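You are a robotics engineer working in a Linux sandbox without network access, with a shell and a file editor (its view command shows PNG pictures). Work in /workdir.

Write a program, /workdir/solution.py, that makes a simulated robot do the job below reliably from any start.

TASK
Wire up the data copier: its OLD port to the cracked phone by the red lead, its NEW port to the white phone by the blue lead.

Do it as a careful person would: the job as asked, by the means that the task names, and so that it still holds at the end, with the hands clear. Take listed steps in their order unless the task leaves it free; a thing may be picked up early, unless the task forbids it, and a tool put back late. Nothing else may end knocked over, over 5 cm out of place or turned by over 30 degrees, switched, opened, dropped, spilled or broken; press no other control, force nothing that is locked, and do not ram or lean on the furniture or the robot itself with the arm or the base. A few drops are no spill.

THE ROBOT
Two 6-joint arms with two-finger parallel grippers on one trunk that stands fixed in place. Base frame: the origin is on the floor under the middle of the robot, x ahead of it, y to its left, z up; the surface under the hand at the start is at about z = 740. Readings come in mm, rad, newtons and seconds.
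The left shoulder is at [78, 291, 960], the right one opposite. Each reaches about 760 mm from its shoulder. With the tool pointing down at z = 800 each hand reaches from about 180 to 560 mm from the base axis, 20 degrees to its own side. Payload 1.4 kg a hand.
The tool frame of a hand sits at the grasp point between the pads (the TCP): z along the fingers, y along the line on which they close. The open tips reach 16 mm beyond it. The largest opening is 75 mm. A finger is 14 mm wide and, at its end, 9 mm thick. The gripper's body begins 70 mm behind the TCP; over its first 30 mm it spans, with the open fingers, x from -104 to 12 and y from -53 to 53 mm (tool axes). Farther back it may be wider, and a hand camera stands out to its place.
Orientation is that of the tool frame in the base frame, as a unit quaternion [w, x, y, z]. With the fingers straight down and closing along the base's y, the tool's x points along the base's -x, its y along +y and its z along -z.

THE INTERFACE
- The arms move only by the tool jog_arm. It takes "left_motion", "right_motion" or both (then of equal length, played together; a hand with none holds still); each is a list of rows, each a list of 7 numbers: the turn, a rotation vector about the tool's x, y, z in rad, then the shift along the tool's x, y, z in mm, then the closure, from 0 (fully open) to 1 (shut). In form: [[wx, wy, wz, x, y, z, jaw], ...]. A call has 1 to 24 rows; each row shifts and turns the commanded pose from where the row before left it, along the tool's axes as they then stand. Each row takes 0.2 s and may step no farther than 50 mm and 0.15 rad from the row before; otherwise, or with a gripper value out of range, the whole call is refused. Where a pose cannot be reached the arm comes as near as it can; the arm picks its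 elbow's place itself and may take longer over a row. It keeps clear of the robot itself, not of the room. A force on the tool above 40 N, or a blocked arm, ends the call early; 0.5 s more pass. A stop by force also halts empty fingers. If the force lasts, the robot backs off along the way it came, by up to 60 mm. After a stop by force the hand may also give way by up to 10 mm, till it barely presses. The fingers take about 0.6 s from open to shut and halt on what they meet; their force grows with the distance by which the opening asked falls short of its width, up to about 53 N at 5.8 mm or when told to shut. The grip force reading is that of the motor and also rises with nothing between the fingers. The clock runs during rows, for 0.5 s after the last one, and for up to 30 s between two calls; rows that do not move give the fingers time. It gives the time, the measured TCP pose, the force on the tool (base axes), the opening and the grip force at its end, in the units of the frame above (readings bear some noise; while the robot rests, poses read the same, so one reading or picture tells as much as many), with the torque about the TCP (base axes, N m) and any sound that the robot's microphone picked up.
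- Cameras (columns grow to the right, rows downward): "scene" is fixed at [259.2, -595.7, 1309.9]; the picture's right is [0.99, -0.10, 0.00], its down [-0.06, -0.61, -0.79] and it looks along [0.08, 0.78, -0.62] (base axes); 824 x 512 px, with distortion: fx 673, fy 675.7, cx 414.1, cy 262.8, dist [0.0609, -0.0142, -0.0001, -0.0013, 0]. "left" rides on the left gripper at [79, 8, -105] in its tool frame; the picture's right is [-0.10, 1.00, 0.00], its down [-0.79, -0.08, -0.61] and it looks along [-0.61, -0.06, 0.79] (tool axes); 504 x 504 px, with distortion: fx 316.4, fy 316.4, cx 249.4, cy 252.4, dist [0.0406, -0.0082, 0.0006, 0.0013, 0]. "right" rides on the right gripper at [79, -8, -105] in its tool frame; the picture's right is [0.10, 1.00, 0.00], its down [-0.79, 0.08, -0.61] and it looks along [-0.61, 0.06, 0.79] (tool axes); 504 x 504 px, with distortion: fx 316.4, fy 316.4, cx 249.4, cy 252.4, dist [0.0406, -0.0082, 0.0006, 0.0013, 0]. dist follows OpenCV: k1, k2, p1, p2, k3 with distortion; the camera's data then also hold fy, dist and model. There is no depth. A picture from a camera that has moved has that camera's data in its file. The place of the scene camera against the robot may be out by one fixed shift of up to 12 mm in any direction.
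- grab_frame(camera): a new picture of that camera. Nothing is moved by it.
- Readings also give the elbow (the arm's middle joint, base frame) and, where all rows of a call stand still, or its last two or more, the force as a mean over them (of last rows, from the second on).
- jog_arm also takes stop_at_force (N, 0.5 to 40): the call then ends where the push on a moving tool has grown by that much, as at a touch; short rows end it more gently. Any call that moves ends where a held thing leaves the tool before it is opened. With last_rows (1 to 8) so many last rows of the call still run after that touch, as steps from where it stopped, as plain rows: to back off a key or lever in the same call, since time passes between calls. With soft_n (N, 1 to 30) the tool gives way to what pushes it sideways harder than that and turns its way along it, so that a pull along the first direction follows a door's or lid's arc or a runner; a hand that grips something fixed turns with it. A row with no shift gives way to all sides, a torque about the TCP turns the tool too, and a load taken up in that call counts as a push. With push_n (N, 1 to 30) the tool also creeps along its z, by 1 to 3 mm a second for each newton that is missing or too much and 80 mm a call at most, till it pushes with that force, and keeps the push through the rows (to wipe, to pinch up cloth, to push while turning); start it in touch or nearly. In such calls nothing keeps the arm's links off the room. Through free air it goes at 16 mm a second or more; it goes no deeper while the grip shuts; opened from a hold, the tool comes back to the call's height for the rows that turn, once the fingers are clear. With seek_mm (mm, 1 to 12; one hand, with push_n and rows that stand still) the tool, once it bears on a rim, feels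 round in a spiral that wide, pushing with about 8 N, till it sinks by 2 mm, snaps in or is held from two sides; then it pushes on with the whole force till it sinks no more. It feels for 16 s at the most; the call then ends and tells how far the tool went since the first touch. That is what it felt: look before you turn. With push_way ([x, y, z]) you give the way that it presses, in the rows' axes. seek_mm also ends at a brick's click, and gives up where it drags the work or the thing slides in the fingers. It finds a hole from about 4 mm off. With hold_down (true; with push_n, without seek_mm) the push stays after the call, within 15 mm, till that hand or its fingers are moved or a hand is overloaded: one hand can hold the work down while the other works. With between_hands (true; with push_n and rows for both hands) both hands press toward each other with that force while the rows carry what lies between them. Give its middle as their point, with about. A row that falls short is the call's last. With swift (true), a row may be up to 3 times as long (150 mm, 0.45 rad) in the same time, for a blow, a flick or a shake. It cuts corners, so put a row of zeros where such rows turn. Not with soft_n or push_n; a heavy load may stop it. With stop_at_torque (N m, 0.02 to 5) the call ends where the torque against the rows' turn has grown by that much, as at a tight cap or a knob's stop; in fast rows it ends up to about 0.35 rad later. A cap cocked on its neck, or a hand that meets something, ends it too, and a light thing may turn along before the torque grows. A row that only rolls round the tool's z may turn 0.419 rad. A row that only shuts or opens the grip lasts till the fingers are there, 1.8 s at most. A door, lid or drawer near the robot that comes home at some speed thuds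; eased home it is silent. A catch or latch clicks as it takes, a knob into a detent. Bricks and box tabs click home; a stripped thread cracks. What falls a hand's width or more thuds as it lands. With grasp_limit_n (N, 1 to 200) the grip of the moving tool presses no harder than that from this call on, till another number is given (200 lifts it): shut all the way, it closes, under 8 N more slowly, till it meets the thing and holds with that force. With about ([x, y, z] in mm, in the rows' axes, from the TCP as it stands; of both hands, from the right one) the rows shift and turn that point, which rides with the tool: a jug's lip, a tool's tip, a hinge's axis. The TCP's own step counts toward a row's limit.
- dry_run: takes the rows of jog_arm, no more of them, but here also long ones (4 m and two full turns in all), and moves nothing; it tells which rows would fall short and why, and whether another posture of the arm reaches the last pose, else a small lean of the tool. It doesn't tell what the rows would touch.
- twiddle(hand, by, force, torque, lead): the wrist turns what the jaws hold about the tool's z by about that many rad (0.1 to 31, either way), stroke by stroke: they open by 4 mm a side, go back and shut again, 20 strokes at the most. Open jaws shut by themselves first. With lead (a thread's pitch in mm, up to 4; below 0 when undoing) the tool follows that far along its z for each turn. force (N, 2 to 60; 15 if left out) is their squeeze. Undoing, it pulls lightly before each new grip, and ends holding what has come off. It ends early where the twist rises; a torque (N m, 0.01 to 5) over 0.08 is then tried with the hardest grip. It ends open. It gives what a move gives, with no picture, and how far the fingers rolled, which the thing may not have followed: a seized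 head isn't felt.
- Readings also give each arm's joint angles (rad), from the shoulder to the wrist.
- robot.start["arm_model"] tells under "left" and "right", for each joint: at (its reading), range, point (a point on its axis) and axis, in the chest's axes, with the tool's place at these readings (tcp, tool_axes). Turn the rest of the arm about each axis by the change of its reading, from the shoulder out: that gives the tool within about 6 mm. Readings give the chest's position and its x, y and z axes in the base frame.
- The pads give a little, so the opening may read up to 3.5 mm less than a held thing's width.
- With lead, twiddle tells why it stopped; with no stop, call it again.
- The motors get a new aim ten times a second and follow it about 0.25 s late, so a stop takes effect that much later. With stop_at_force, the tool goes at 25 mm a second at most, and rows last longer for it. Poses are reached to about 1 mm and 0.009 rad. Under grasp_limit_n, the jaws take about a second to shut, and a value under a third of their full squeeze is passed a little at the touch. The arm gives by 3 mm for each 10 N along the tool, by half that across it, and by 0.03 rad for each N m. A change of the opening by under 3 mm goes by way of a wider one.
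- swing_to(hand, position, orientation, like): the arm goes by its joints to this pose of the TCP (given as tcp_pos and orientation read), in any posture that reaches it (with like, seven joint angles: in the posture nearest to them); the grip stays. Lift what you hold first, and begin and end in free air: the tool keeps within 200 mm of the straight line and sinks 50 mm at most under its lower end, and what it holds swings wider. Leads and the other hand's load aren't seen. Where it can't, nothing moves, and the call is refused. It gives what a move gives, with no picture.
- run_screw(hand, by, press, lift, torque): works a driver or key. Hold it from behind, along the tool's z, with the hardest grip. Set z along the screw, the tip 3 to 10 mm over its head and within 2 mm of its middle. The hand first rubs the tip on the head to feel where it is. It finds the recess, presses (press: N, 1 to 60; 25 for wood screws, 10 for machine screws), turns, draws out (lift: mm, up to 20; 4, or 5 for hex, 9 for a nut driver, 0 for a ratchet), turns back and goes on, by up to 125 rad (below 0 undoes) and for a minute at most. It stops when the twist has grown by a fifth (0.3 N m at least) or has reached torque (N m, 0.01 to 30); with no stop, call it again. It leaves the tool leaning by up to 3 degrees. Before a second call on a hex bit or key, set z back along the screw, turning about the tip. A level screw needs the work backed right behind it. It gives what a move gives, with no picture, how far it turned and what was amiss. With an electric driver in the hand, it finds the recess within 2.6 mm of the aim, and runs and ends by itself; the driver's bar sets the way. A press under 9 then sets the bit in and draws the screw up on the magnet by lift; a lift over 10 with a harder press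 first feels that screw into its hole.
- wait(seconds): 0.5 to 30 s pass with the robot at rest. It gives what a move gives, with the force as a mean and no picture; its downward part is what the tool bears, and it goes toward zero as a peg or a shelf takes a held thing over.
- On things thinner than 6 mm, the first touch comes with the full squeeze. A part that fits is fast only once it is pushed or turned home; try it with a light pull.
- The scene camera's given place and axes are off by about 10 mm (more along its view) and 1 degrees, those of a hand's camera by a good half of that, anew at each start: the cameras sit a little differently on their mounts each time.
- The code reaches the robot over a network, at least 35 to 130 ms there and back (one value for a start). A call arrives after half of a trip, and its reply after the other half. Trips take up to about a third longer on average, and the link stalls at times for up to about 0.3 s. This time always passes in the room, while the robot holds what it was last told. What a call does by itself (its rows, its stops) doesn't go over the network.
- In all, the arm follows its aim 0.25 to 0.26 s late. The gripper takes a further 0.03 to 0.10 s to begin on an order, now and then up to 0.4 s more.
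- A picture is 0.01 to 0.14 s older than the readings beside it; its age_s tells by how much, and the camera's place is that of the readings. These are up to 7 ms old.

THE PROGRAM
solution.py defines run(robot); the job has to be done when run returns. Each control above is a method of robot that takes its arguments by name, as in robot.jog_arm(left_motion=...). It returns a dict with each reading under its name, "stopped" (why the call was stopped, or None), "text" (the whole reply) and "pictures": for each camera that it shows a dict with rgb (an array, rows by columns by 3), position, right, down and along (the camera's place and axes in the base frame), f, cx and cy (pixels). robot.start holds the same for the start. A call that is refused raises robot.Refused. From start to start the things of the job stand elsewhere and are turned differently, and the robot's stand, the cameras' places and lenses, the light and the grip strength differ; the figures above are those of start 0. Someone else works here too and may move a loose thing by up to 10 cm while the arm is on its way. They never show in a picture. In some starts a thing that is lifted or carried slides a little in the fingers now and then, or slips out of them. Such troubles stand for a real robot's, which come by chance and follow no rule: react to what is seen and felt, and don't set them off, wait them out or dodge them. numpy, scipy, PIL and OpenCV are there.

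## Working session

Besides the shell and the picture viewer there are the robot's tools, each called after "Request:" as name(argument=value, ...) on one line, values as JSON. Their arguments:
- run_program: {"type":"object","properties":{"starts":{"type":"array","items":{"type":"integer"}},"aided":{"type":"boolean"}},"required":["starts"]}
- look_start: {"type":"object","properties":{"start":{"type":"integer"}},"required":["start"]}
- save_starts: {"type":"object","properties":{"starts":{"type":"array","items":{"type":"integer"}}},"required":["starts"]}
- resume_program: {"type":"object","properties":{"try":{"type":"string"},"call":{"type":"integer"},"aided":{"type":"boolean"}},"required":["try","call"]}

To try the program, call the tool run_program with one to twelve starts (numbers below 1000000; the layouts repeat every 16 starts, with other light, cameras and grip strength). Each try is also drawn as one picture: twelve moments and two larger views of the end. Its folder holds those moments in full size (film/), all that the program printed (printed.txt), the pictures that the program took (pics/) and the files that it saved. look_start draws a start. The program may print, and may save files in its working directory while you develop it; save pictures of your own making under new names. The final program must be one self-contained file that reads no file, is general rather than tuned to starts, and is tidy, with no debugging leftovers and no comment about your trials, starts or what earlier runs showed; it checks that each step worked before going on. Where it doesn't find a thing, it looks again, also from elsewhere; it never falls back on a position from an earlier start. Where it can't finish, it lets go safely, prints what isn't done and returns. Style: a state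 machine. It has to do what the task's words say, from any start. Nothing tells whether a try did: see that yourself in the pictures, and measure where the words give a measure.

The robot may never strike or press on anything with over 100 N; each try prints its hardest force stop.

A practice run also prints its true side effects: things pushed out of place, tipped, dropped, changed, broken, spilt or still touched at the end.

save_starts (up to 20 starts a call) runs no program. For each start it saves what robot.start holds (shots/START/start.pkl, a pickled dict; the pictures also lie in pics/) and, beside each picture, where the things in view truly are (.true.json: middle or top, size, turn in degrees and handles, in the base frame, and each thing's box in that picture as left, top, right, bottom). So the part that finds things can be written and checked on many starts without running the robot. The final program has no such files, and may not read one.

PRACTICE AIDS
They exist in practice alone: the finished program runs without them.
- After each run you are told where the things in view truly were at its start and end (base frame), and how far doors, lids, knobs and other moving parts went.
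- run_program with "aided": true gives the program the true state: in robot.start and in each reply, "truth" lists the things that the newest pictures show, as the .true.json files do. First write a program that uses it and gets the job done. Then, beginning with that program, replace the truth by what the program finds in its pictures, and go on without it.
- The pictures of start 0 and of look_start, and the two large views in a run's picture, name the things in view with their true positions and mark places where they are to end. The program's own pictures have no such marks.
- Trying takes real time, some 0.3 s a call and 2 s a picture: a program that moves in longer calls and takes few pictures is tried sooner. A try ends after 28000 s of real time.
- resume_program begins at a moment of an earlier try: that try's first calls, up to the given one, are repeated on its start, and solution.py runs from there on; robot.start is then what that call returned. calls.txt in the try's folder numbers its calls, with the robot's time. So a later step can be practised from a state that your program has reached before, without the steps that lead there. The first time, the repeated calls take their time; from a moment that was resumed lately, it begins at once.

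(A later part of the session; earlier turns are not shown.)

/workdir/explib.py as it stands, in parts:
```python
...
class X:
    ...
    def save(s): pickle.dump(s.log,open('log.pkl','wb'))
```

Request:
run_program(starts=[960001,120003,240007,400009,440010,520011,680012,760014], aided=false)

```text
start 960001: the program ran to its end; ended at 349 s after 181 calls; force stops 0; side effects: none; picture: runs/035_start960001/film.png
truly, at the start (base frame, mm): red data lead middle [556.0, 89.0, 742.0]; wide red plug middle [500.0, -12.0, 744.0], turned -157.0 degrees; small red plug middle [649.0, 27.0, 744.0], turned -175.0 degrees; blue data lead middle [256.0, -79.0, 742.0]; wide blue plug middle [369.0, -54.0, 744.0], turned -129.0 degrees; small blue plug middle [289.0, -187.0, 744.0], turned -111.0 degrees
truly, at the end (base frame, mm): red data lead middle [453.0, -14.0, 763.0]; wide red plug middle [457.0, -130.0, 779.0], turned -135.0 degrees; small red plug middle [566.0, -22.0, 774.0], turned -135.0 degrees; blue data lead middle [297.0, -170.0, 764.0]; wide blue plug middle [412.0, -175.0, 780.0], turned -135.0 degrees; small blue plug middle [304.0, -283.0, 774.0], turned -135.0 degrees; mailer left inner wall middle [164.0, -338.0, 741.0], turned to 0.0 degrees (shut 90.0, open 0.0); mailer left wall top middle [139.0, -363.0, 741.0], turned to 0.0 degrees (shut 90.0, open 0.0); mailer left outer wall middle [114.0, -388.0, 741.0], turned to -0.0 degrees (shut 90.0, open 0.0); mailer left back ear middle [168.0, -458.0, 741.0], turned to 0.0 degrees (shut 90.0, open 0.0)
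truly, parts that move: mailer left inner wall turns from 90 (shut) to 0 (open) degrees: 0 at the start, 0 to 0 on the way, 0 at the end; mailer left wall top turns from 90 (shut) to 0 (open) degrees: 0 at the start, 0 to 0 on the way, 0 at the end; mailer left outer wall turns from 90 (shut) to 0 (open) degrees: -0 at the start, -0 to -0 on the way, -0 at the end; mailer left back ear turns from 90 (shut) to 0 (open) degrees: 0 at the start, 0 to 0 on the way, 0 at the end; mailer left lid wing turns from 90 (shut) to 0 (open) degrees: 0 at the start, 0 to 0 on the way, 0 at the end; mailer lid turns from 90 (shut) to 0 (open) degrees: -0 at the start, -0 to -0 on the way, -0 at the end; mailer tuck flap turns from 90 (shut) to 0 (open) degrees: -0 at the start, -0 to -0 on the way, -0 at the end; mailer back wall turns from 90 (shut) to 0 (open) degrees: -0 at the start, -0 to -0 on the way, -0 at the end
All four plugs are home.

start 120003: the program ran to its end; ended at 423 s after 214 calls; force stops 0; side effects: none; picture: runs/035_start120003/film.png
truly, at the start (base frame, mm): red data lead middle [463.0, 50.0, 742.0]; wide red plug middle [459.0, -65.0, 744.0], turned -130.0 degrees; small red plug middle [575.0, 37.0, 744.0], turned -148.0 degrees; blue data lead middle [221.0, -202.0, 742.0]; wide blue plug middle [336.0, -191.0, 744.0], turned -136.0 degrees; small blue plug middle [240.0, -313.0, 744.0], turned -118.0 degrees; mailer left inner wall middle [164.0, -338.0, 741.0], turned to 0.0 degrees (shut 90.0, open 0.0); mailer left wall top middle [139.0, -363.0, 741.0], turned to 0.0 degrees (shut 90.0, open 0.0); mailer left outer wall middle [114.0, -388.0, 741.0], turned to -0.0 degrees (shut 90.0, open 0.0); mailer left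 back ear middle [168.0, -458.0, 741.0], turned to 0.0 degrees (shut 90.0, open 0.0)
truly, at the end (base frame, mm): red data lead middle [453.0, -14.0, 763.0]; wide red plug middle [457.0, -130.0, 779.0], turned -135.0 degrees; small red plug middle [566.0, -22.0, 774.0], turned -135.0 degrees; blue data lead middle [297.0, -169.0, 764.0]; wide blue plug middle [412.0, -175.0, 780.0], turned -135.0 degrees; small blue plug middle [304.0, -283.0, 774.0], turned -135.0 degrees; mailer left inner wall middle [164.0, -338.0, 741.0], turned to 0.0 degrees (shut 90.0, open 0.0); mailer left wall top middle [139.0, -363.0, 741.0], turned to 0.0 degrees (shut 90.0, open 0.0); mailer left outer wall middle [114.0, -388.0, 741.0], turned to -0.0 degrees (shut 90.0, open 0.0); mailer left back ear middle [168.0, -458.0, 741.0], turned to 0.0 degrees (shut 90.0, open 0.0); mailer left lid wing middle [224.0, -527.0, 741.0], turned to 0.0 degrees (shut 90.0, open 0.0)
truly, parts that move: mailer left inner wall turns from 90 (shut) to 0 (open) degrees: 0 at the start, 0 to 0 on the way, 0 at the end; mailer left wall top turns from 90 (shut) to 0 (open) degrees: 0 at the start, 0 to 0 on the way, 0 at the end; mailer left outer wall turns from 90 (shut) to 0 (open) degrees: -0 at the start, -0 to -0 on the way, -0 at the end; mailer left back ear turns from 90 (shut) to 0 (open) degrees: 0 at the start, 0 to 0 on the way, 0 at the end; mailer front wall turns from 90 (shut) to 0 (open) degrees: 0 at the start, 0 to 0 on the way, 0 at the end; mailer lid turns from 90 (shut) to 0 (open) degrees: -0 at the start, -0 to -0 on the way, -0 at the end; mailer left lid wing turns from 90 (shut) to 0 (open) degrees: 0 at the start, 0 to 0 on the way, 0 at the end; mailer tuck flap turns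 from 90 (shut) to 0 (open) degrees: -0 at the start, -0 to -0 on the way, -0 at the end
All four plugs are home.

start 240007: the program ran to its end; ended at 306 s after 178 calls; force stops 0; side effects: none; picture: runs/035_start240007/film.png
truly, at the start (base frame, mm): red data lead middle [539.0, 39.0, 742.0]; wide red plug middle [529.0, -77.0, 744.0], turned -133.0 degrees; small red plug middle [650.0, 20.0, 744.0], turned -151.0 degrees; blue data lead middle [232.0, -106.0, 739.0]; wide blue plug middle [343.0, -70.0, 744.0], turned -124.0 degrees; small blue plug middle [275.0, -209.0, 744.0], turned -106.0 degrees; mailer left inner wall middle [199.0, -373.0, 741.0], turned to 0.0 degrees (shut 90.0, open 0.0); mailer left wall top middle [174.0, -398.0, 741.0], turned to 0.0 degrees (shut 90.0, open 0.0); mailer left outer wall middle [149.0, -424.0, 741.0], turned to -0.0 degrees (shut 90.0, open 0.0)
truly, at the end (base frame, mm): red data lead middle [488.0, -49.0, 761.0]; wide red plug middle [493.0, -165.0, 778.0], turned -135.0 degrees; small red plug middle [601.0, -57.0, 774.0], turned -135.0 degrees; blue data lead middle [332.0, -205.0, 764.0]; wide blue plug middle [448.0, -210.0, 779.0], turned -135.0 degrees; small blue plug middle [340.0, -318.0, 774.0], turned -135.0 degrees; mailer left inner wall middle [199.0, -373.0, 741.0], turned to 0.0 degrees (shut 90.0, open 0.0); mailer left wall top middle [174.0, -398.0, 741.0], turned to 0.0 degrees (shut 90.0, open 0.0); mailer left outer wall middle [149.0, -424.0, 741.0], turned to -0.0 degrees (shut 90.0, open 0.0); mailer left back ear middle [203.0, -493.0, 741.0], turned to 0.0 degrees (shut 90.0, open 0.0); mailer left lid wing middle [260.0, -563.0, 741.0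], turned to 0.0 degrees (shut 90.0, open 0.0)
truly, parts that move: mailer left inner wall turns from 90 (shut) to 0 (open) degrees: 0 at the start, 0 to 0 on the way, 0 at the end; mailer left wall top turns from 90 (shut) to 0 (open) degrees: 0 at the start, 0 to 0 on the way, 0 at the end; mailer left outer wall turns from 90 (shut) to 0 (open) degrees: -0 at the start, -0 to -0 on the way, -0 at the end; mailer left lid wing turns from 90 (shut) to 0 (open) degrees: 0 at the start, 0 to 0 on the way, 0 at the end; mailer lid turns from 90 (shut) to 0 (open) degrees: -0 at the start, -0 to -0 on the way, -0 at the end; mailer tuck flap turns from 90 (shut) to 0 (open) degrees: -0 at the start, -0 to -0 on the way, -0 at the end; mailer back wall turns from 90 (shut) to 0 (open) degrees: -0 at the start, -0 to -0 on the way, -0 at the end; mailer left back ear turns from 90 (shut) to 0 (open) degrees: 0 at the start, 0 to 0 on the way, 0 at the end
All four plugs are home.

start 400009: the program ran to its end; ended at 336 s after 185 calls; force stops 0; side effects: none; picture: runs/035_start400009/film.png
truly, at the start (base frame, mm): red data lead middle [449.0, 81.0, 742.0]; wide red plug middle [516.0, -14.0, 744.0], turned -93.0 degrees; small red plug middle [546.0, 138.0, 744.0], turned -111.0 degrees; blue data lead middle [259.0, -77.0, 742.0]; wide blue plug middle [360.0, -20.0, 744.0], turned -112.0 degrees; small blue plug middle [323.0, -170.0, 744.0], turned -94.0 degrees; mailer left inner wall middle [199.0, -303.0, 741.0], turned to 0.0 degrees (shut 90.0, open 0.0); mailer left wall top middle [174.0, -328.0, 741.0], turned to 0.0 degrees (shut 90.0, open 0.0); mailer left outer wall middle [149.0, -353.0, 741.0], turned to -0.0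 degrees (shut 90.0, open 0.0)
truly, at the end (base frame, mm): red data lead middle [488.0, 21.0, 763.0]; wide red plug middle [493.0, -94.0, 779.0], turned -135.0 degrees; small red plug middle [601.0, 14.0, 774.0], turned -135.0 degrees; blue data lead middle [332.0, -134.0, 763.0]; wide blue plug middle [448.0, -139.0, 779.0], turned -135.0 degrees; small blue plug middle [340.0, -248.0, 774.0], turned -135.0 degrees; mailer left inner wall middle [199.0, -303.0, 741.0], turned to 0.0 degrees (shut 90.0, open 0.0); mailer left wall top middle [174.0, -328.0, 741.0], turned to 0.0 degrees (shut 90.0, open 0.0); mailer left outer wall middle [149.0, -353.0, 741.0], turned to -0.0 degrees (shut 90.0, open 0.0); mailer left lid wing middle [260.0, -492.0, 741.0], turned to 0.0 degrees (shut 90.0, open 0.0)
truly, parts that move: mailer left inner wall turns from 90 (shut) to 0 (open) degrees: 0 at the start, 0 to 0 on the way, 0 at the end; mailer left wall top turns from 90 (shut) to 0 (open) degrees: 0 at the start, 0 to 0 on the way, 0 at the end; mailer left outer wall turns from 90 (shut) to 0 (open) degrees: -0 at the start, -0 to -0 on the way, -0 at the end; mailer left lid wing turns from 90 (shut) to 0 (open) degrees: 0 at the start, 0 to 0 on the way, 0 at the end; mailer lid turns from 90 (shut) to 0 (open) degrees: -0 at the start, -0 to -0 on the way, -0 at the end; mailer tuck flap turns from 90 (shut) to 0 (open) degrees: -0 at the start, -0 to -0 on the way, -0 at the end; mailer left back ear turns from 90 (shut) to 0 (open) degrees: 0 at the start, 0 to 0 on the way, 0 at the end
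All four plugs are home.

start 440010: the program ran to its end; ended at 384 s after 206 calls; force stops 0; side effects: none; picture: runs/035_start440010/film.png
truly, at the start (base frame, mm): red data lead middle [505.0, 217.0, 742.0]; wide red plug middle [435.0, 124.0, 744.0], turned -165.0 degrees; small red plug middle [589.0, 143.0, 744.0], turned 177.0 degrees; blue data lead middle [236.0, -19.0, 742.0]; wide blue plug middle [351.0, -32.0, 744.0], turned -148.0 degrees; small blue plug middle [233.0, -132.0, 744.0], turned -130.0 degrees; mailer left inner wall middle [199.0, -232.0, 741.0], turned to 0.0 degrees (shut 90.0, open 0.0); mailer left wall top middle [175.0, -257.0, 741.0], turned to 0.0 degrees (shut 90.0, open 0.0); mailer left outer wall middle [149.0, -282.0, 741.0], turned to -0.0 degrees (shut 90.0, open 0.0); mailer left front ear middle [79.0, -228.0, 741.0], turned to -0.0 degrees (shut 90.0, open 0.0); mailer left back ear middle [203.0, -352.0, 741.0], turned to 0.0 degrees (shut 90.0, open 0.0); mailer left lid wing middle [260.0, -421.0, 741.0], turned to 0.0 degrees (shut 90.0, open 0.0); mailer middle [56.0, -375.0, 741.0], turned -135.0 degrees; mailer back wall middle [120.0, -438.0, 741.0], turned to -0.0 degrees (shut 90.0, open 0.0)
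truly, at the end (base frame, mm): red data lead middle [488.0, 92.0, 764.0]; wide red plug middle [493.0, -23.0, 779.0], turned -135.0 degrees; small red plug middle [601.0, 84.0, 774.0], turned -135.0 degrees; blue data lead middle [332.0, -64.0, 763.0]; wide blue plug middle [448.0, -69.0, 779.0], turned -135.0 degrees; small blue plug middle [339.0, -177.0, 774.0], turned -135.0 degrees; mailer left inner wall middle [199.0, -232.0, 741.0], turned to 0.0 degrees (shut 90.0, open 0.0); mailer left wall top middle [175.0, -257.0, 741.0], turned to 0.0 degrees (shut 90.0, open 0.0); mailer left outer wall middle [149.0, -282.0, 741.0], turned to -0.0 degrees (shut 90.0, open 0.0); mailer left front ear middle [79.0, -228.0, 741.0], turned to -0.0 degrees (shut 90.0, open 0.0); mailer left back ear middle [203.0, -352.0, 741.0], turned to 0.0 degrees (shut 90.0, open 0.0); mailer left lid wing middle [260.0, -421.0, 741.0], turned to 0.0 degrees (shut 90.0, open 0.0); mailer middle [56.0, -375.0, 741.0], turned -135.0 degrees; mailer back wall middle [120.0, -438.0, 741.0], turned to -0.0 degrees (shut 90.0, open 0.0)
truly, parts that move: mailer left inner wall turns from 90 (shut) to 0 (open) degrees: 0 at the start, 0 to 0 on the way, 0 at the end; mailer left wall top turns from 90 (shut) to 0 (open) degrees: 0 at the start, 0 to 0 on the way, 0 at the end; mailer left outer wall turns from 90 (shut) to 0 (open) degrees: -0 at the start, -0 to -0 on the way, -0 at the end; mailer left front ear turns from 90 (shut) to 0 (open) degrees: -0 at the start, -0 to -0 on the way, -0 at the end; mailer left back ear turns from 90 (shut) to 0 (open) degrees: 0 at the start, 0 to 0 on the way, 0 at the end; mailer left lid wing turns from 90 (shut) to 0 (open) degrees: 0 at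 the start, 0 to 0 on the way, 0 at the end; mailer back wall turns from 90 (shut) to 0 (open) degrees: -0 at the start, -0 to -0 on the way, -0 at the end; mailer lid turns from 90 (shut) to 0 (open) degrees: -0 at the start, -0 to -0 on the way, -0 at the end
All four plugs are home.

start 520011: the program ran to its end; ended at 332 s after 175 calls; force stops 0; side effects: none; picture: runs/035_start520011/film.png
truly, at the start (base frame, mm): red data lead middle [460.0, 132.0, 742.0]; wide red plug middle [458.0, 16.0, 744.0], turned -129.0 degrees; small red plug middle [572.0, 121.0, 744.0], turned -147.0 degrees; blue data lead middle [260.0, -58.0, 742.0]; wide blue plug middle [370.0, -94.0, 744.0], turned -160.0 degrees; small blue plug middle [234.0, -167.0, 744.0], turned -142.0 degrees; mailer left inner wall middle [199.0, -232.0, 741.0], turned to 0.0 degrees (shut 90.0, open 0.0); mailer left wall top middle [175.0, -257.0, 741.0], turned to 0.0 degrees (shut 90.0, open 0.0); mailer left outer wall middle [149.0, -282.0, 741.0], turned to -0.0 degrees (shut 90.0, open 0.0)
truly, at the end (base frame, mm): red data lead middle [488.0, 92.0, 764.0]; wide red plug middle [493.0, -23.0, 779.0], turned -135.0 degrees; small red plug middle [601.0, 85.0, 774.0], turned -135.0 degrees; blue data lead middle [332.0, -64.0, 761.0]; wide blue plug middle [448.0, -69.0, 779.0], turned -135.0 degrees; small blue plug middle [339.0, -177.0, 773.0], turned -135.0 degrees; mailer left inner wall middle [199.0, -232.0, 741.0], turned to 0.0 degrees (shut 90.0, open 0.0); mailer left wall top middle [175.0, -257.0, 741.0], turned to 0.0 degrees (shut 90.0, open 0.0); mailer left outer wall middle [149.0, -282.0, 741.0], turned to -0.0 degrees (shut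 90.0, open 0.0); mailer left lid wing middle [260.0, -421.0, 741.0], turned to 0.0 degrees (shut 90.0, open 0.0)
truly, parts that move: mailer left inner wall turns from 90 (shut) to 0 (open) degrees: 0 at the start, 0 to 0 on the way, 0 at the end; mailer left wall top turns from 90 (shut) to 0 (open) degrees: 0 at the start, 0 to 0 on the way, 0 at the end; mailer left outer wall turns from 90 (shut) to 0 (open) degrees: -0 at the start, -0 to -0 on the way, -0 at the end; mailer left back ear turns from 90 (shut) to 0 (open) degrees: 0 at the start, 0 to 0 on the way, 0 at the end; mailer left lid wing turns from 90 (shut) to 0 (open) degrees: 0 at the start, 0 to 0 on the way, 0 at the end; mailer back wall turns from 90 (shut) to 0 (open) degrees: -0 at the start, -0 to -0 on the way, -0 at the end; mailer lid turns from 90 (shut) to 0 (open) degrees: -0 at the start, -0 to -0 on the way, -0 at the end; mailer tuck flap turns from 90 (shut) to 0 (open) degrees: -0 at the start, -0 to -0 on the way, -0 at the end
All four plugs are home.

start 680012: the program ran to its end; ended at 344 s after 177 calls; force stops 0; side effects: none; picture: runs/035_start680012/film.png
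truly, at the start (base frame, mm): red data lead middle [488.0, 168.0, 742.0]; wide red plug middle [427.0, 70.0, 744.0], turned -160.0 degrees; small red plug middle [578.0, 102.0, 744.0], turned -178.0 degrees; blue data lead middle [226.0, -46.0, 742.0]; wide blue plug middle [317.0, 26.0, 744.0], turned -103.0 degrees; small blue plug middle [303.0, -128.0, 744.0], turned -85.0 degrees; mailer left inner wall middle [164.0, -267.0, 741.0], turned to 0.0 degrees (shut 90.0, open 0.0)
truly, at the end (base frame, mm): red data lead middle [453.0, 57.0, 764.0]; wide red plug middle [457.0, -59.0, 779.0], turned -135.0 degrees; small red plug middle [566.0, 49.0, 774.0], turned -135.0 degrees; blue data lead middle [297.0, -99.0, 762.0]; wide blue plug middle [412.0, -104.0, 779.0], turned -135.0 degrees; small blue plug middle [304.0, -212.0, 774.0], turned -135.0 degrees; mailer left inner wall middle [164.0, -267.0, 741.0], turned to 0.0 degrees (shut 90.0, open 0.0); mailer left lid wing middle [224.0, -457.0, 741.0], turned to 0.0 degrees (shut 90.0, open 0.0)
truly, parts that move: mailer left inner wall turns from 90 (shut) to 0 (open) degrees: 0 at the start, 0 to 0 on the way, 0 at the end; mailer left wall top turns from 90 (shut) to 0 (open) degrees: 0 at the start, 0 to 0 on the way, 0 at the end; mailer left outer wall turns from 90 (shut) to 0 (open) degrees: -0 at the start, -0 to -0 on the way, -0 at the end; mailer left back ear turns from 90 (shut) to 0 (open) degrees: 0 at the start, 0 to 0 on the way, 0 at the end; mailer left lid wing turns from 90 (shut) to 0 (open) degrees: 0 at the start, 0 to 0 on the way, 0 at the end; mailer back wall turns from 90 (shut) to 0 (open) degrees: -0 at the start, -0 to -0 on the way, -0 at the end; mailer lid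 turns from 90 (shut) to 0 (open) degrees: -0 at the start, -0 to -0 on the way, -0 at the end; mailer right lid wing turns from 90 (shut) to 0 (open) degrees: 0 at the start, 0 to 0 on the way, 0 at the end
All four plugs are home.

start 760014: the program ran to its end; ended at 289 s after 170 calls; force stops 0; side effects: none; picture: runs/035_start760014/film.png
truly, at the start (base frame, mm): red data lead middle [393.0, 143.0, 742.0]; wide red plug middle [399.0, 27.0, 744.0], turned -125.0 degrees; small red plug middle [505.0, 140.0, 744.0], turned -143.0 degrees; blue data lead middle [258.0, -70.0, 742.0]; wide blue plug middle [373.0, -52.0, 744.0], turned -133.0 degrees; small blue plug middle [284.0, -179.0, 744.0], turned -115.0 degrees; mailer left inner wall middle [199.0, -232.0, 741.0], turned to 0.0 degrees (shut 90.0, open 0.0)
truly, at the end (base frame, mm): red data lead middle [488.0, 92.0, 763.0]; wide red plug middle [493.0, -23.0, 779.0], turned -135.0 degrees; small red plug middle [601.0, 84.0, 774.0], turned -135.0 degrees; blue data lead middle [332.0, -64.0, 763.0]; wide blue plug middle [448.0, -69.0, 779.0], turned -135.0 degrees; small blue plug middle [339.0, -177.0, 774.0], turned -135.0 degrees; mailer left inner wall middle [199.0, -232.0, 741.0], turned to 0.0 degrees (shut 90.0, open 0.0); mailer left lid wing middle [260.0, -421.0, 741.0], turned to 0.0 degrees (shut 90.0, open 0.0)
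truly, parts that move: mailer left inner wall turns from 90 (shut) to 0 (open) degrees: 0 at the start, 0 to 0 on the way, 0 at the end; mailer left wall top turns from 90 (shut) to 0 (open) degrees: 0 at the start, 0 to 0 on the way, 0 at the end; mailer left outer wall turns from 90 (shut) to 0 (open) degrees: -0 at the start, -0 to -0 on the way, -0 at the end; mailer left back ear turns from 90 (shut) to 0 (open) degrees: 0 at the start, 0 to 0 on the way, 0 at the end; mailer left lid wing turns from 90 (shut) to 0 (open) degrees: 0 at the start, 0 to 0 on the way, 0 at the end; mailer back wall turns from 90 (shut) to 0 (open) degrees: -0 at the start, -0 to -0 on the way, -0 at the end; mailer lid turns from 90 (shut) to 0 (open) degrees: -0 at the start, -0 to -0 on the way, -0 at the end; mailer tuck flap turns from 90 (shut) to 0 (open) degrees: -0 at the start, -0 to -0 on the way, -0 at the end
All four plugs are home.
```

View /workdir/runs/035_start440010/film.png

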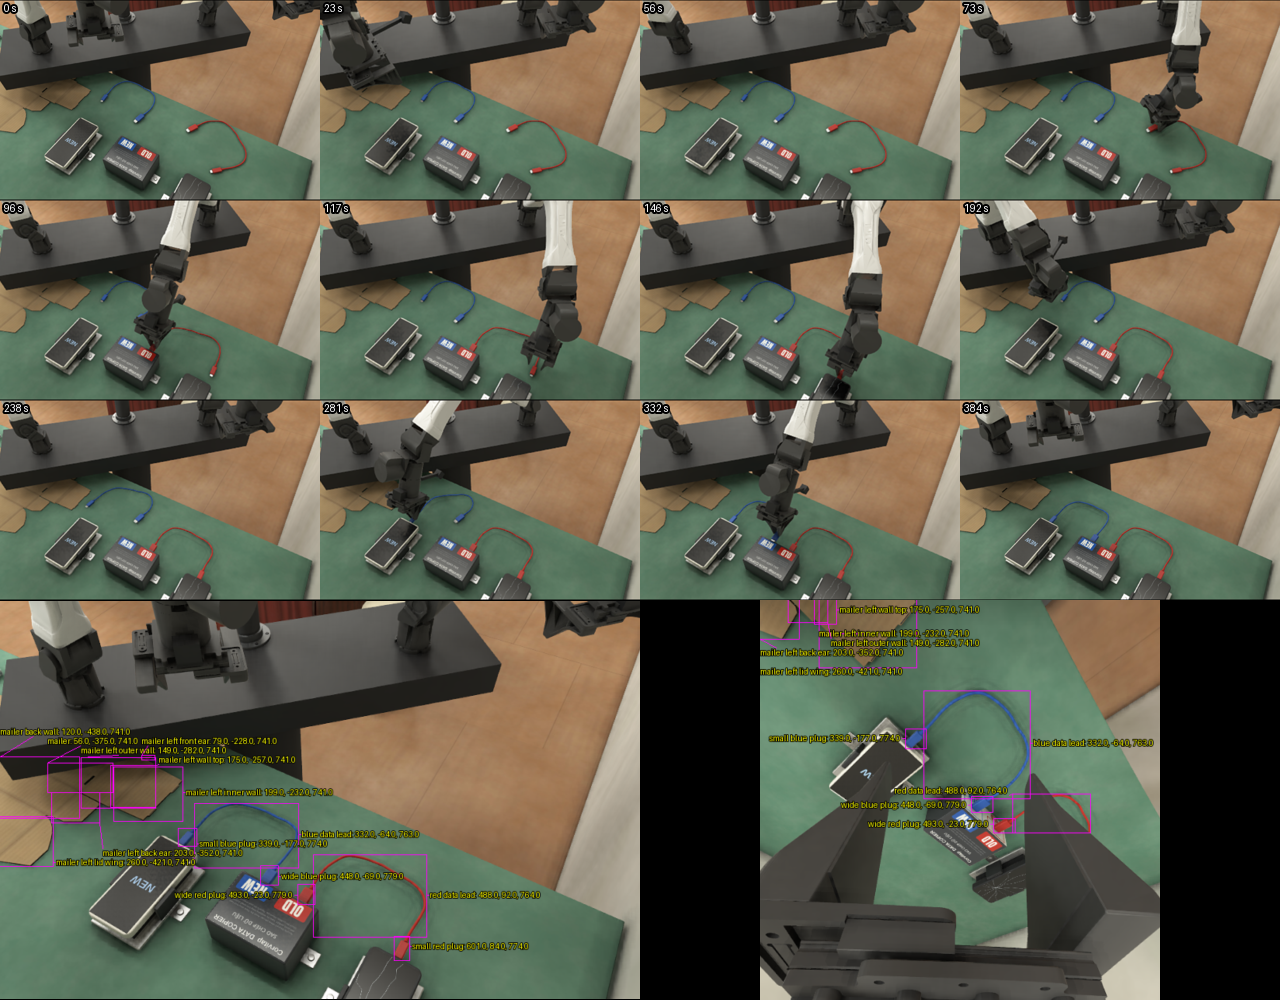

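```bash
cd /workdir; md5sum solution.py runs/035_*/solution.py runs/034_*/solution.py | cut -c1-32 | sort | uniq -c; cat runs/035_*/printed.txt | sort | uniq -c; grep -n -E "open\(|pickle|truth|trace|import os|json|time\.sleep" solution.py
python3 - <<'E'
from PIL import Image
import glob
ims=[]
for d in sorted(glob.glob('runs/03[45]_*')):
    im=Image.open(d+'/film.png'); w,h=im.size
    ims.append(im.crop((0,600,640,1000)).resize((480,300)))
out=Image.new('RGB',(480*4,300*4))
for i,im in enumerate(ims): out.paste(im,(480*(i%4),300*(i//4)))
out.save('tmp/ends.png')
E
```

```text
     17 3c99bf8c357f48cc17aab993bd25c4be
      8 All four plugs are home.
```

View /workdir/tmp/ends.png

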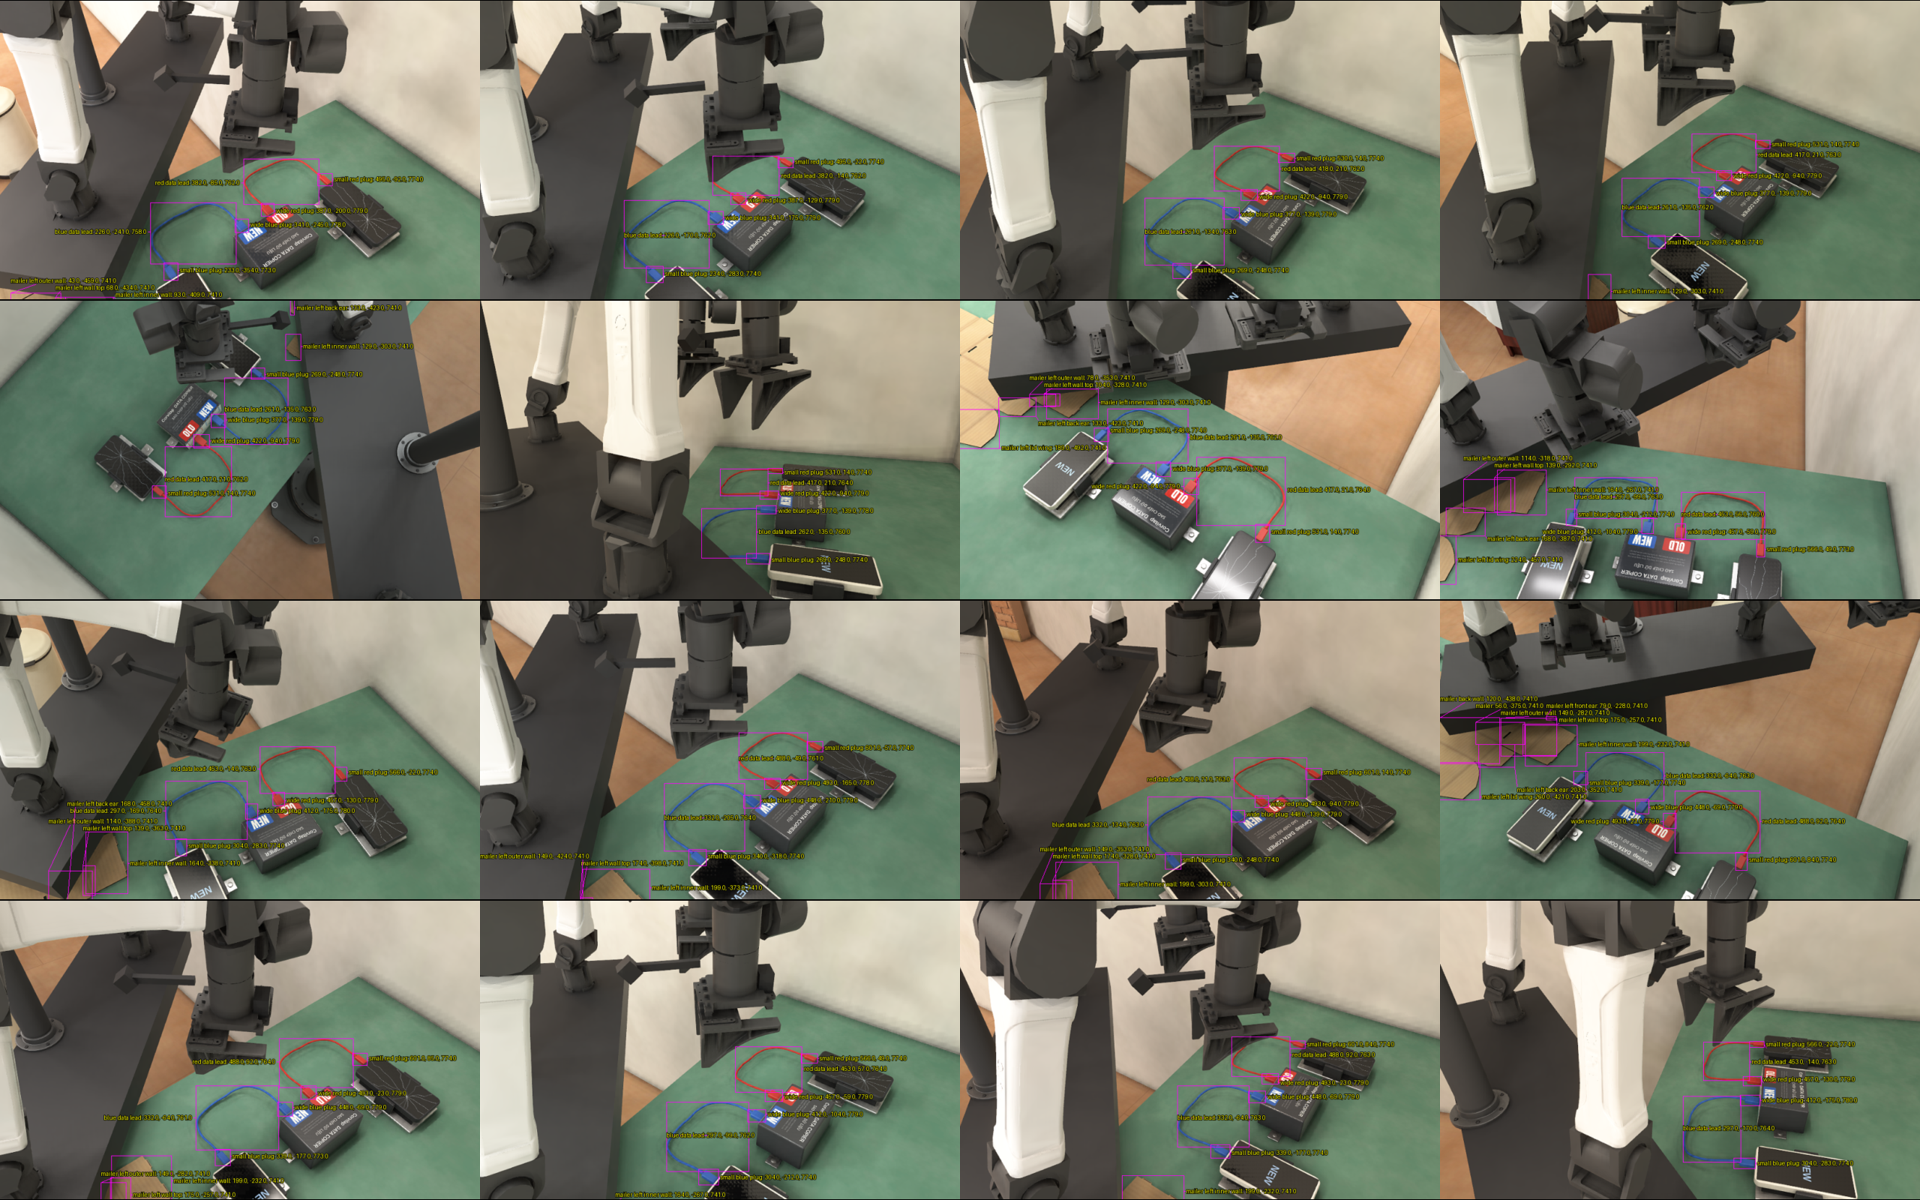

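```bash
cd /workdir && python3 - <<'E'
import numpy as np
# true end positions: wide red, small red, wide blue, small blue
R={200006:[(387,-200),(495,-92),(341,-245),(233,-354)],320008:[(387,-129),(495,-22),(341,-175),(234,-283)],
480002:[(422,-94),(530,14),(377,-139),(269,-248)],560004:[(422,-94),(531,14),(377,-139),(269,-248)],
640005:[(422,-94),(531,14),(377,-139),(269,-248)],720013:[(422,-94),(531,14),(377,-139),(269,-248)],
800015:[(422,-94),(531,14),(377,-139),(269,-248)],880000:[(457,-59),(566,49),(412,-104),(304,-212)],
960001:[(457,-130),(566,-22),(412,-175),(304,-283)],120003:[(457,-130),(566,-22),(412,-175),(304,-283)],
240007:[(493,-165),(601,-57),(448,-210),(340,-318)],400009:[(493,-94),(601,14),(448,-139),(340,-248)],
440010:[(493,-23),(601,84),(448,-69),(339,-177)],520011:[(493,-23),(601,85),(448,-69),(339,-177)],
680012:[(457,-59),(566,49),(412,-104),(304,-212)],760014:[(493,-23),(601,84),(448,-69),(339,-177)]}
ax=np.array([1,-1])/2**.5; lat=np.array([1,1])/2**.5
for s,p in R.items():
    p=np.array(p,float); d=p@ax; l=p@lat
    print(s,'along the port axis (mod 50):',np.round(d%50,1),' sideways from the copier middle:',np.round(l-(l[0]+l[2])/2,1))
E
```

```text
200006 along the port axis (mod 50): [15.1 15.1 14.4 15.1]  sideways from the copier middle: [  32.2  184.9  -32.2 -185.6]
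320008 along the port axis (mod 50): [14.9 15.6 14.9 15.6]  sideways from the copier middle: [  32.5  184.6  -32.5 -184.6]
480002 along the port axis (mod 50): [14.9 14.9 14.9 15.6]  sideways from the copier middle: [  31.8  184.6  -31.8 -185.3]
560004 along the port axis (mod 50): [14.9 15.6 14.9 15.6]  sideways from the copier middle: [  31.8  185.3  -31.8 -185.3]
640005 along the port axis (mod 50): [14.9 15.6 14.9 15.6]  sideways from the copier middle: [  31.8  185.3  -31.8 -185.3]
720013 along the port axis (mod 50): [14.9 15.6 14.9 15.6]  sideways from the copier middle: [  31.8  185.3  -31.8 -185.3]
800015 along the port axis (mod 50): [14.9 15.6 14.9 15.6]  sideways from the copier middle: [  31.8  185.3  -31.8 -185.3]
880000 along the port axis (mod 50): [14.9 15.6 14.9 14.9]  sideways from the copier middle: [  31.8  185.3  -31.8 -184.6]
960001 along the port axis (mod 50): [15.1 15.8 15.1 15.1]  sideways from the copier middle: [  31.8  185.3  -31.8 -184.6]
120003 along the port axis (mod 50): [15.1 15.8 15.1 15.1]  sideways from the copier middle: [  31.8  185.3  -31.8 -184.6]
240007 along the port axis (mod 50): [15.3 15.3 15.3 15.3]  sideways from the copier middle: [  31.8  184.6  -31.8 -184.6]
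400009 along the port axis (mod 50): [15.1 15.1 15.1 15.8]  sideways from the copier middle: [  31.8  184.6  -31.8 -185.3]
440010 along the port axis (mod 50): [14.9 15.6 15.6 14.9]  sideways from the copier middle: [  32.2  184.2  -32.2 -185.6]
520011 along the port axis (mod 50): [14.9 14.9 15.6 14.9]  sideways from the copier middle: [  32.2  184.9  -32.2 -185.6]
680012 along the port axis (mod 50): [14.9 15.6 14.9 14.9]  sideways from the copier middle: [  31.8  185.3  -31.8 -184.6]
760014 along the port axis (mod 50): [14.9 15.6 15.6 14.9]  sideways from the copier middle: [  32.2  184.2  -32.2 -185.6]
```

```bash
cd /workdir && ls runs/035_start760014/pics | grep png | tail -8; ls runs/034_start320008/pics | grep png | tail -6; python3 - <<'E'
from PIL import Image
import glob
ims=[]
for d in ('runs/035_start760014','runs/034_start320008'):
    f=sorted(glob.glob(d+'/pics/*.png'))[-4:]
    ims+=[Image.open(x).convert('RGB').crop((140,60,380,260)).resize((480,400),Image.LANCZOS) for x in f]
out=Image.new('RGB',(480*4,800))
for i,im in enumerate(ims): out.paste(im,(480*(i%4),400*(i//4)))
out.save('tmp/a.png')
E
```

```text
179_left.png
181_left.png
183_left.png
186_left.png
189_left.png
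191_left.png
193_left.png
195_left.png
248_right.png
251_right.png
254_right.png
256_right.png
258_right.png
260_right.png
```

View /workdir/tmp/a.png

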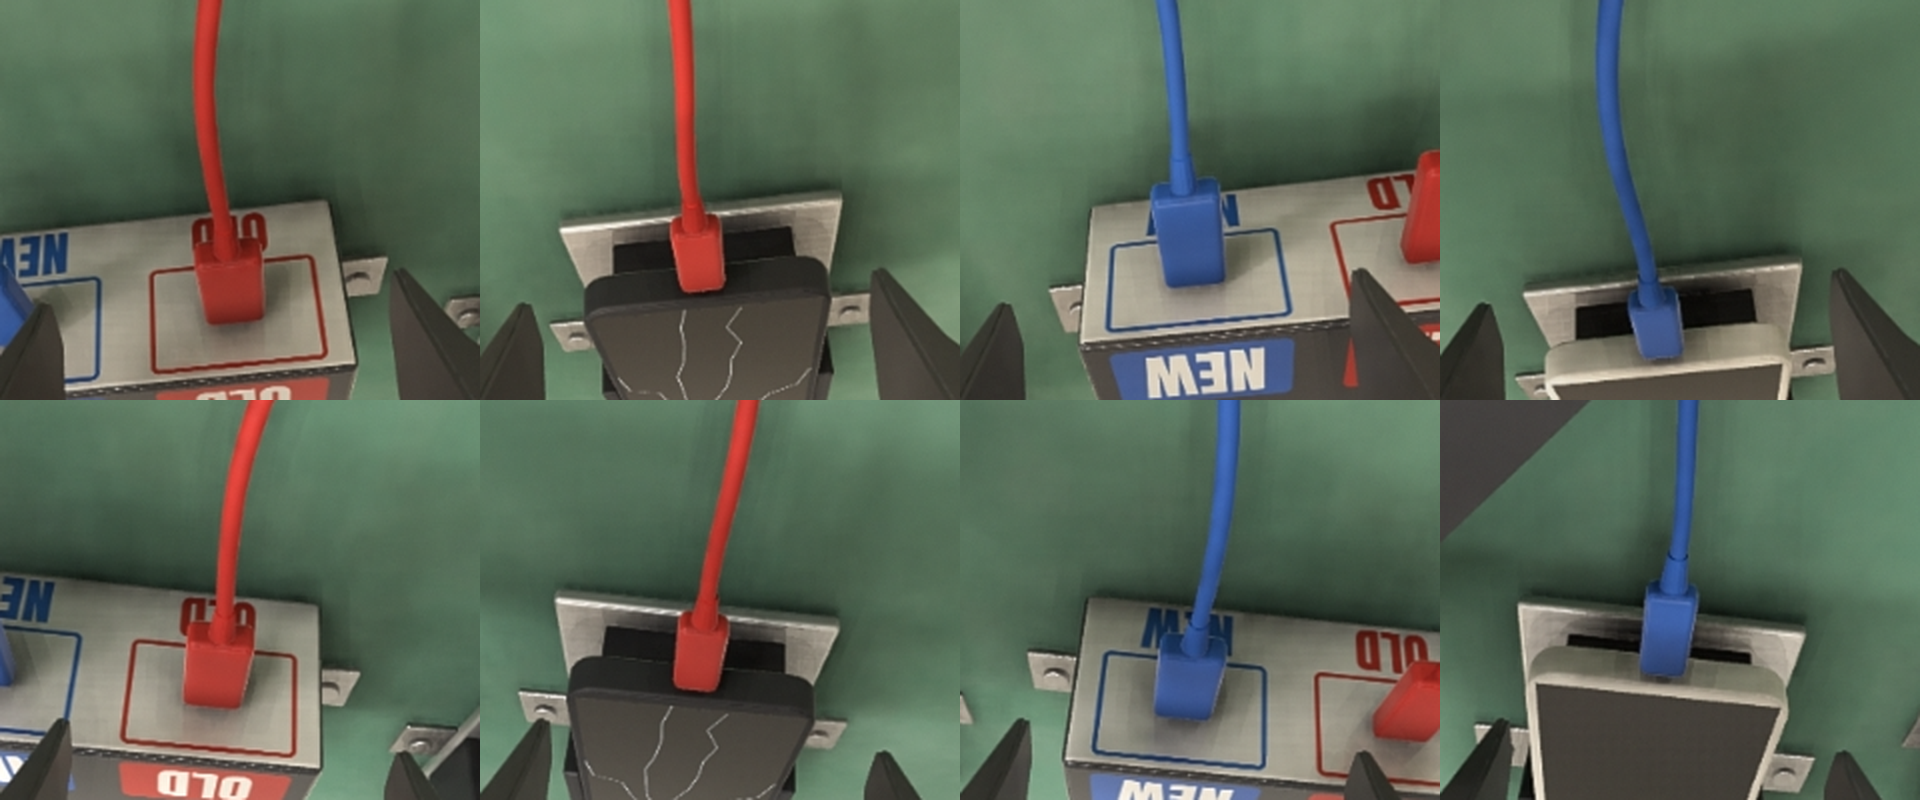

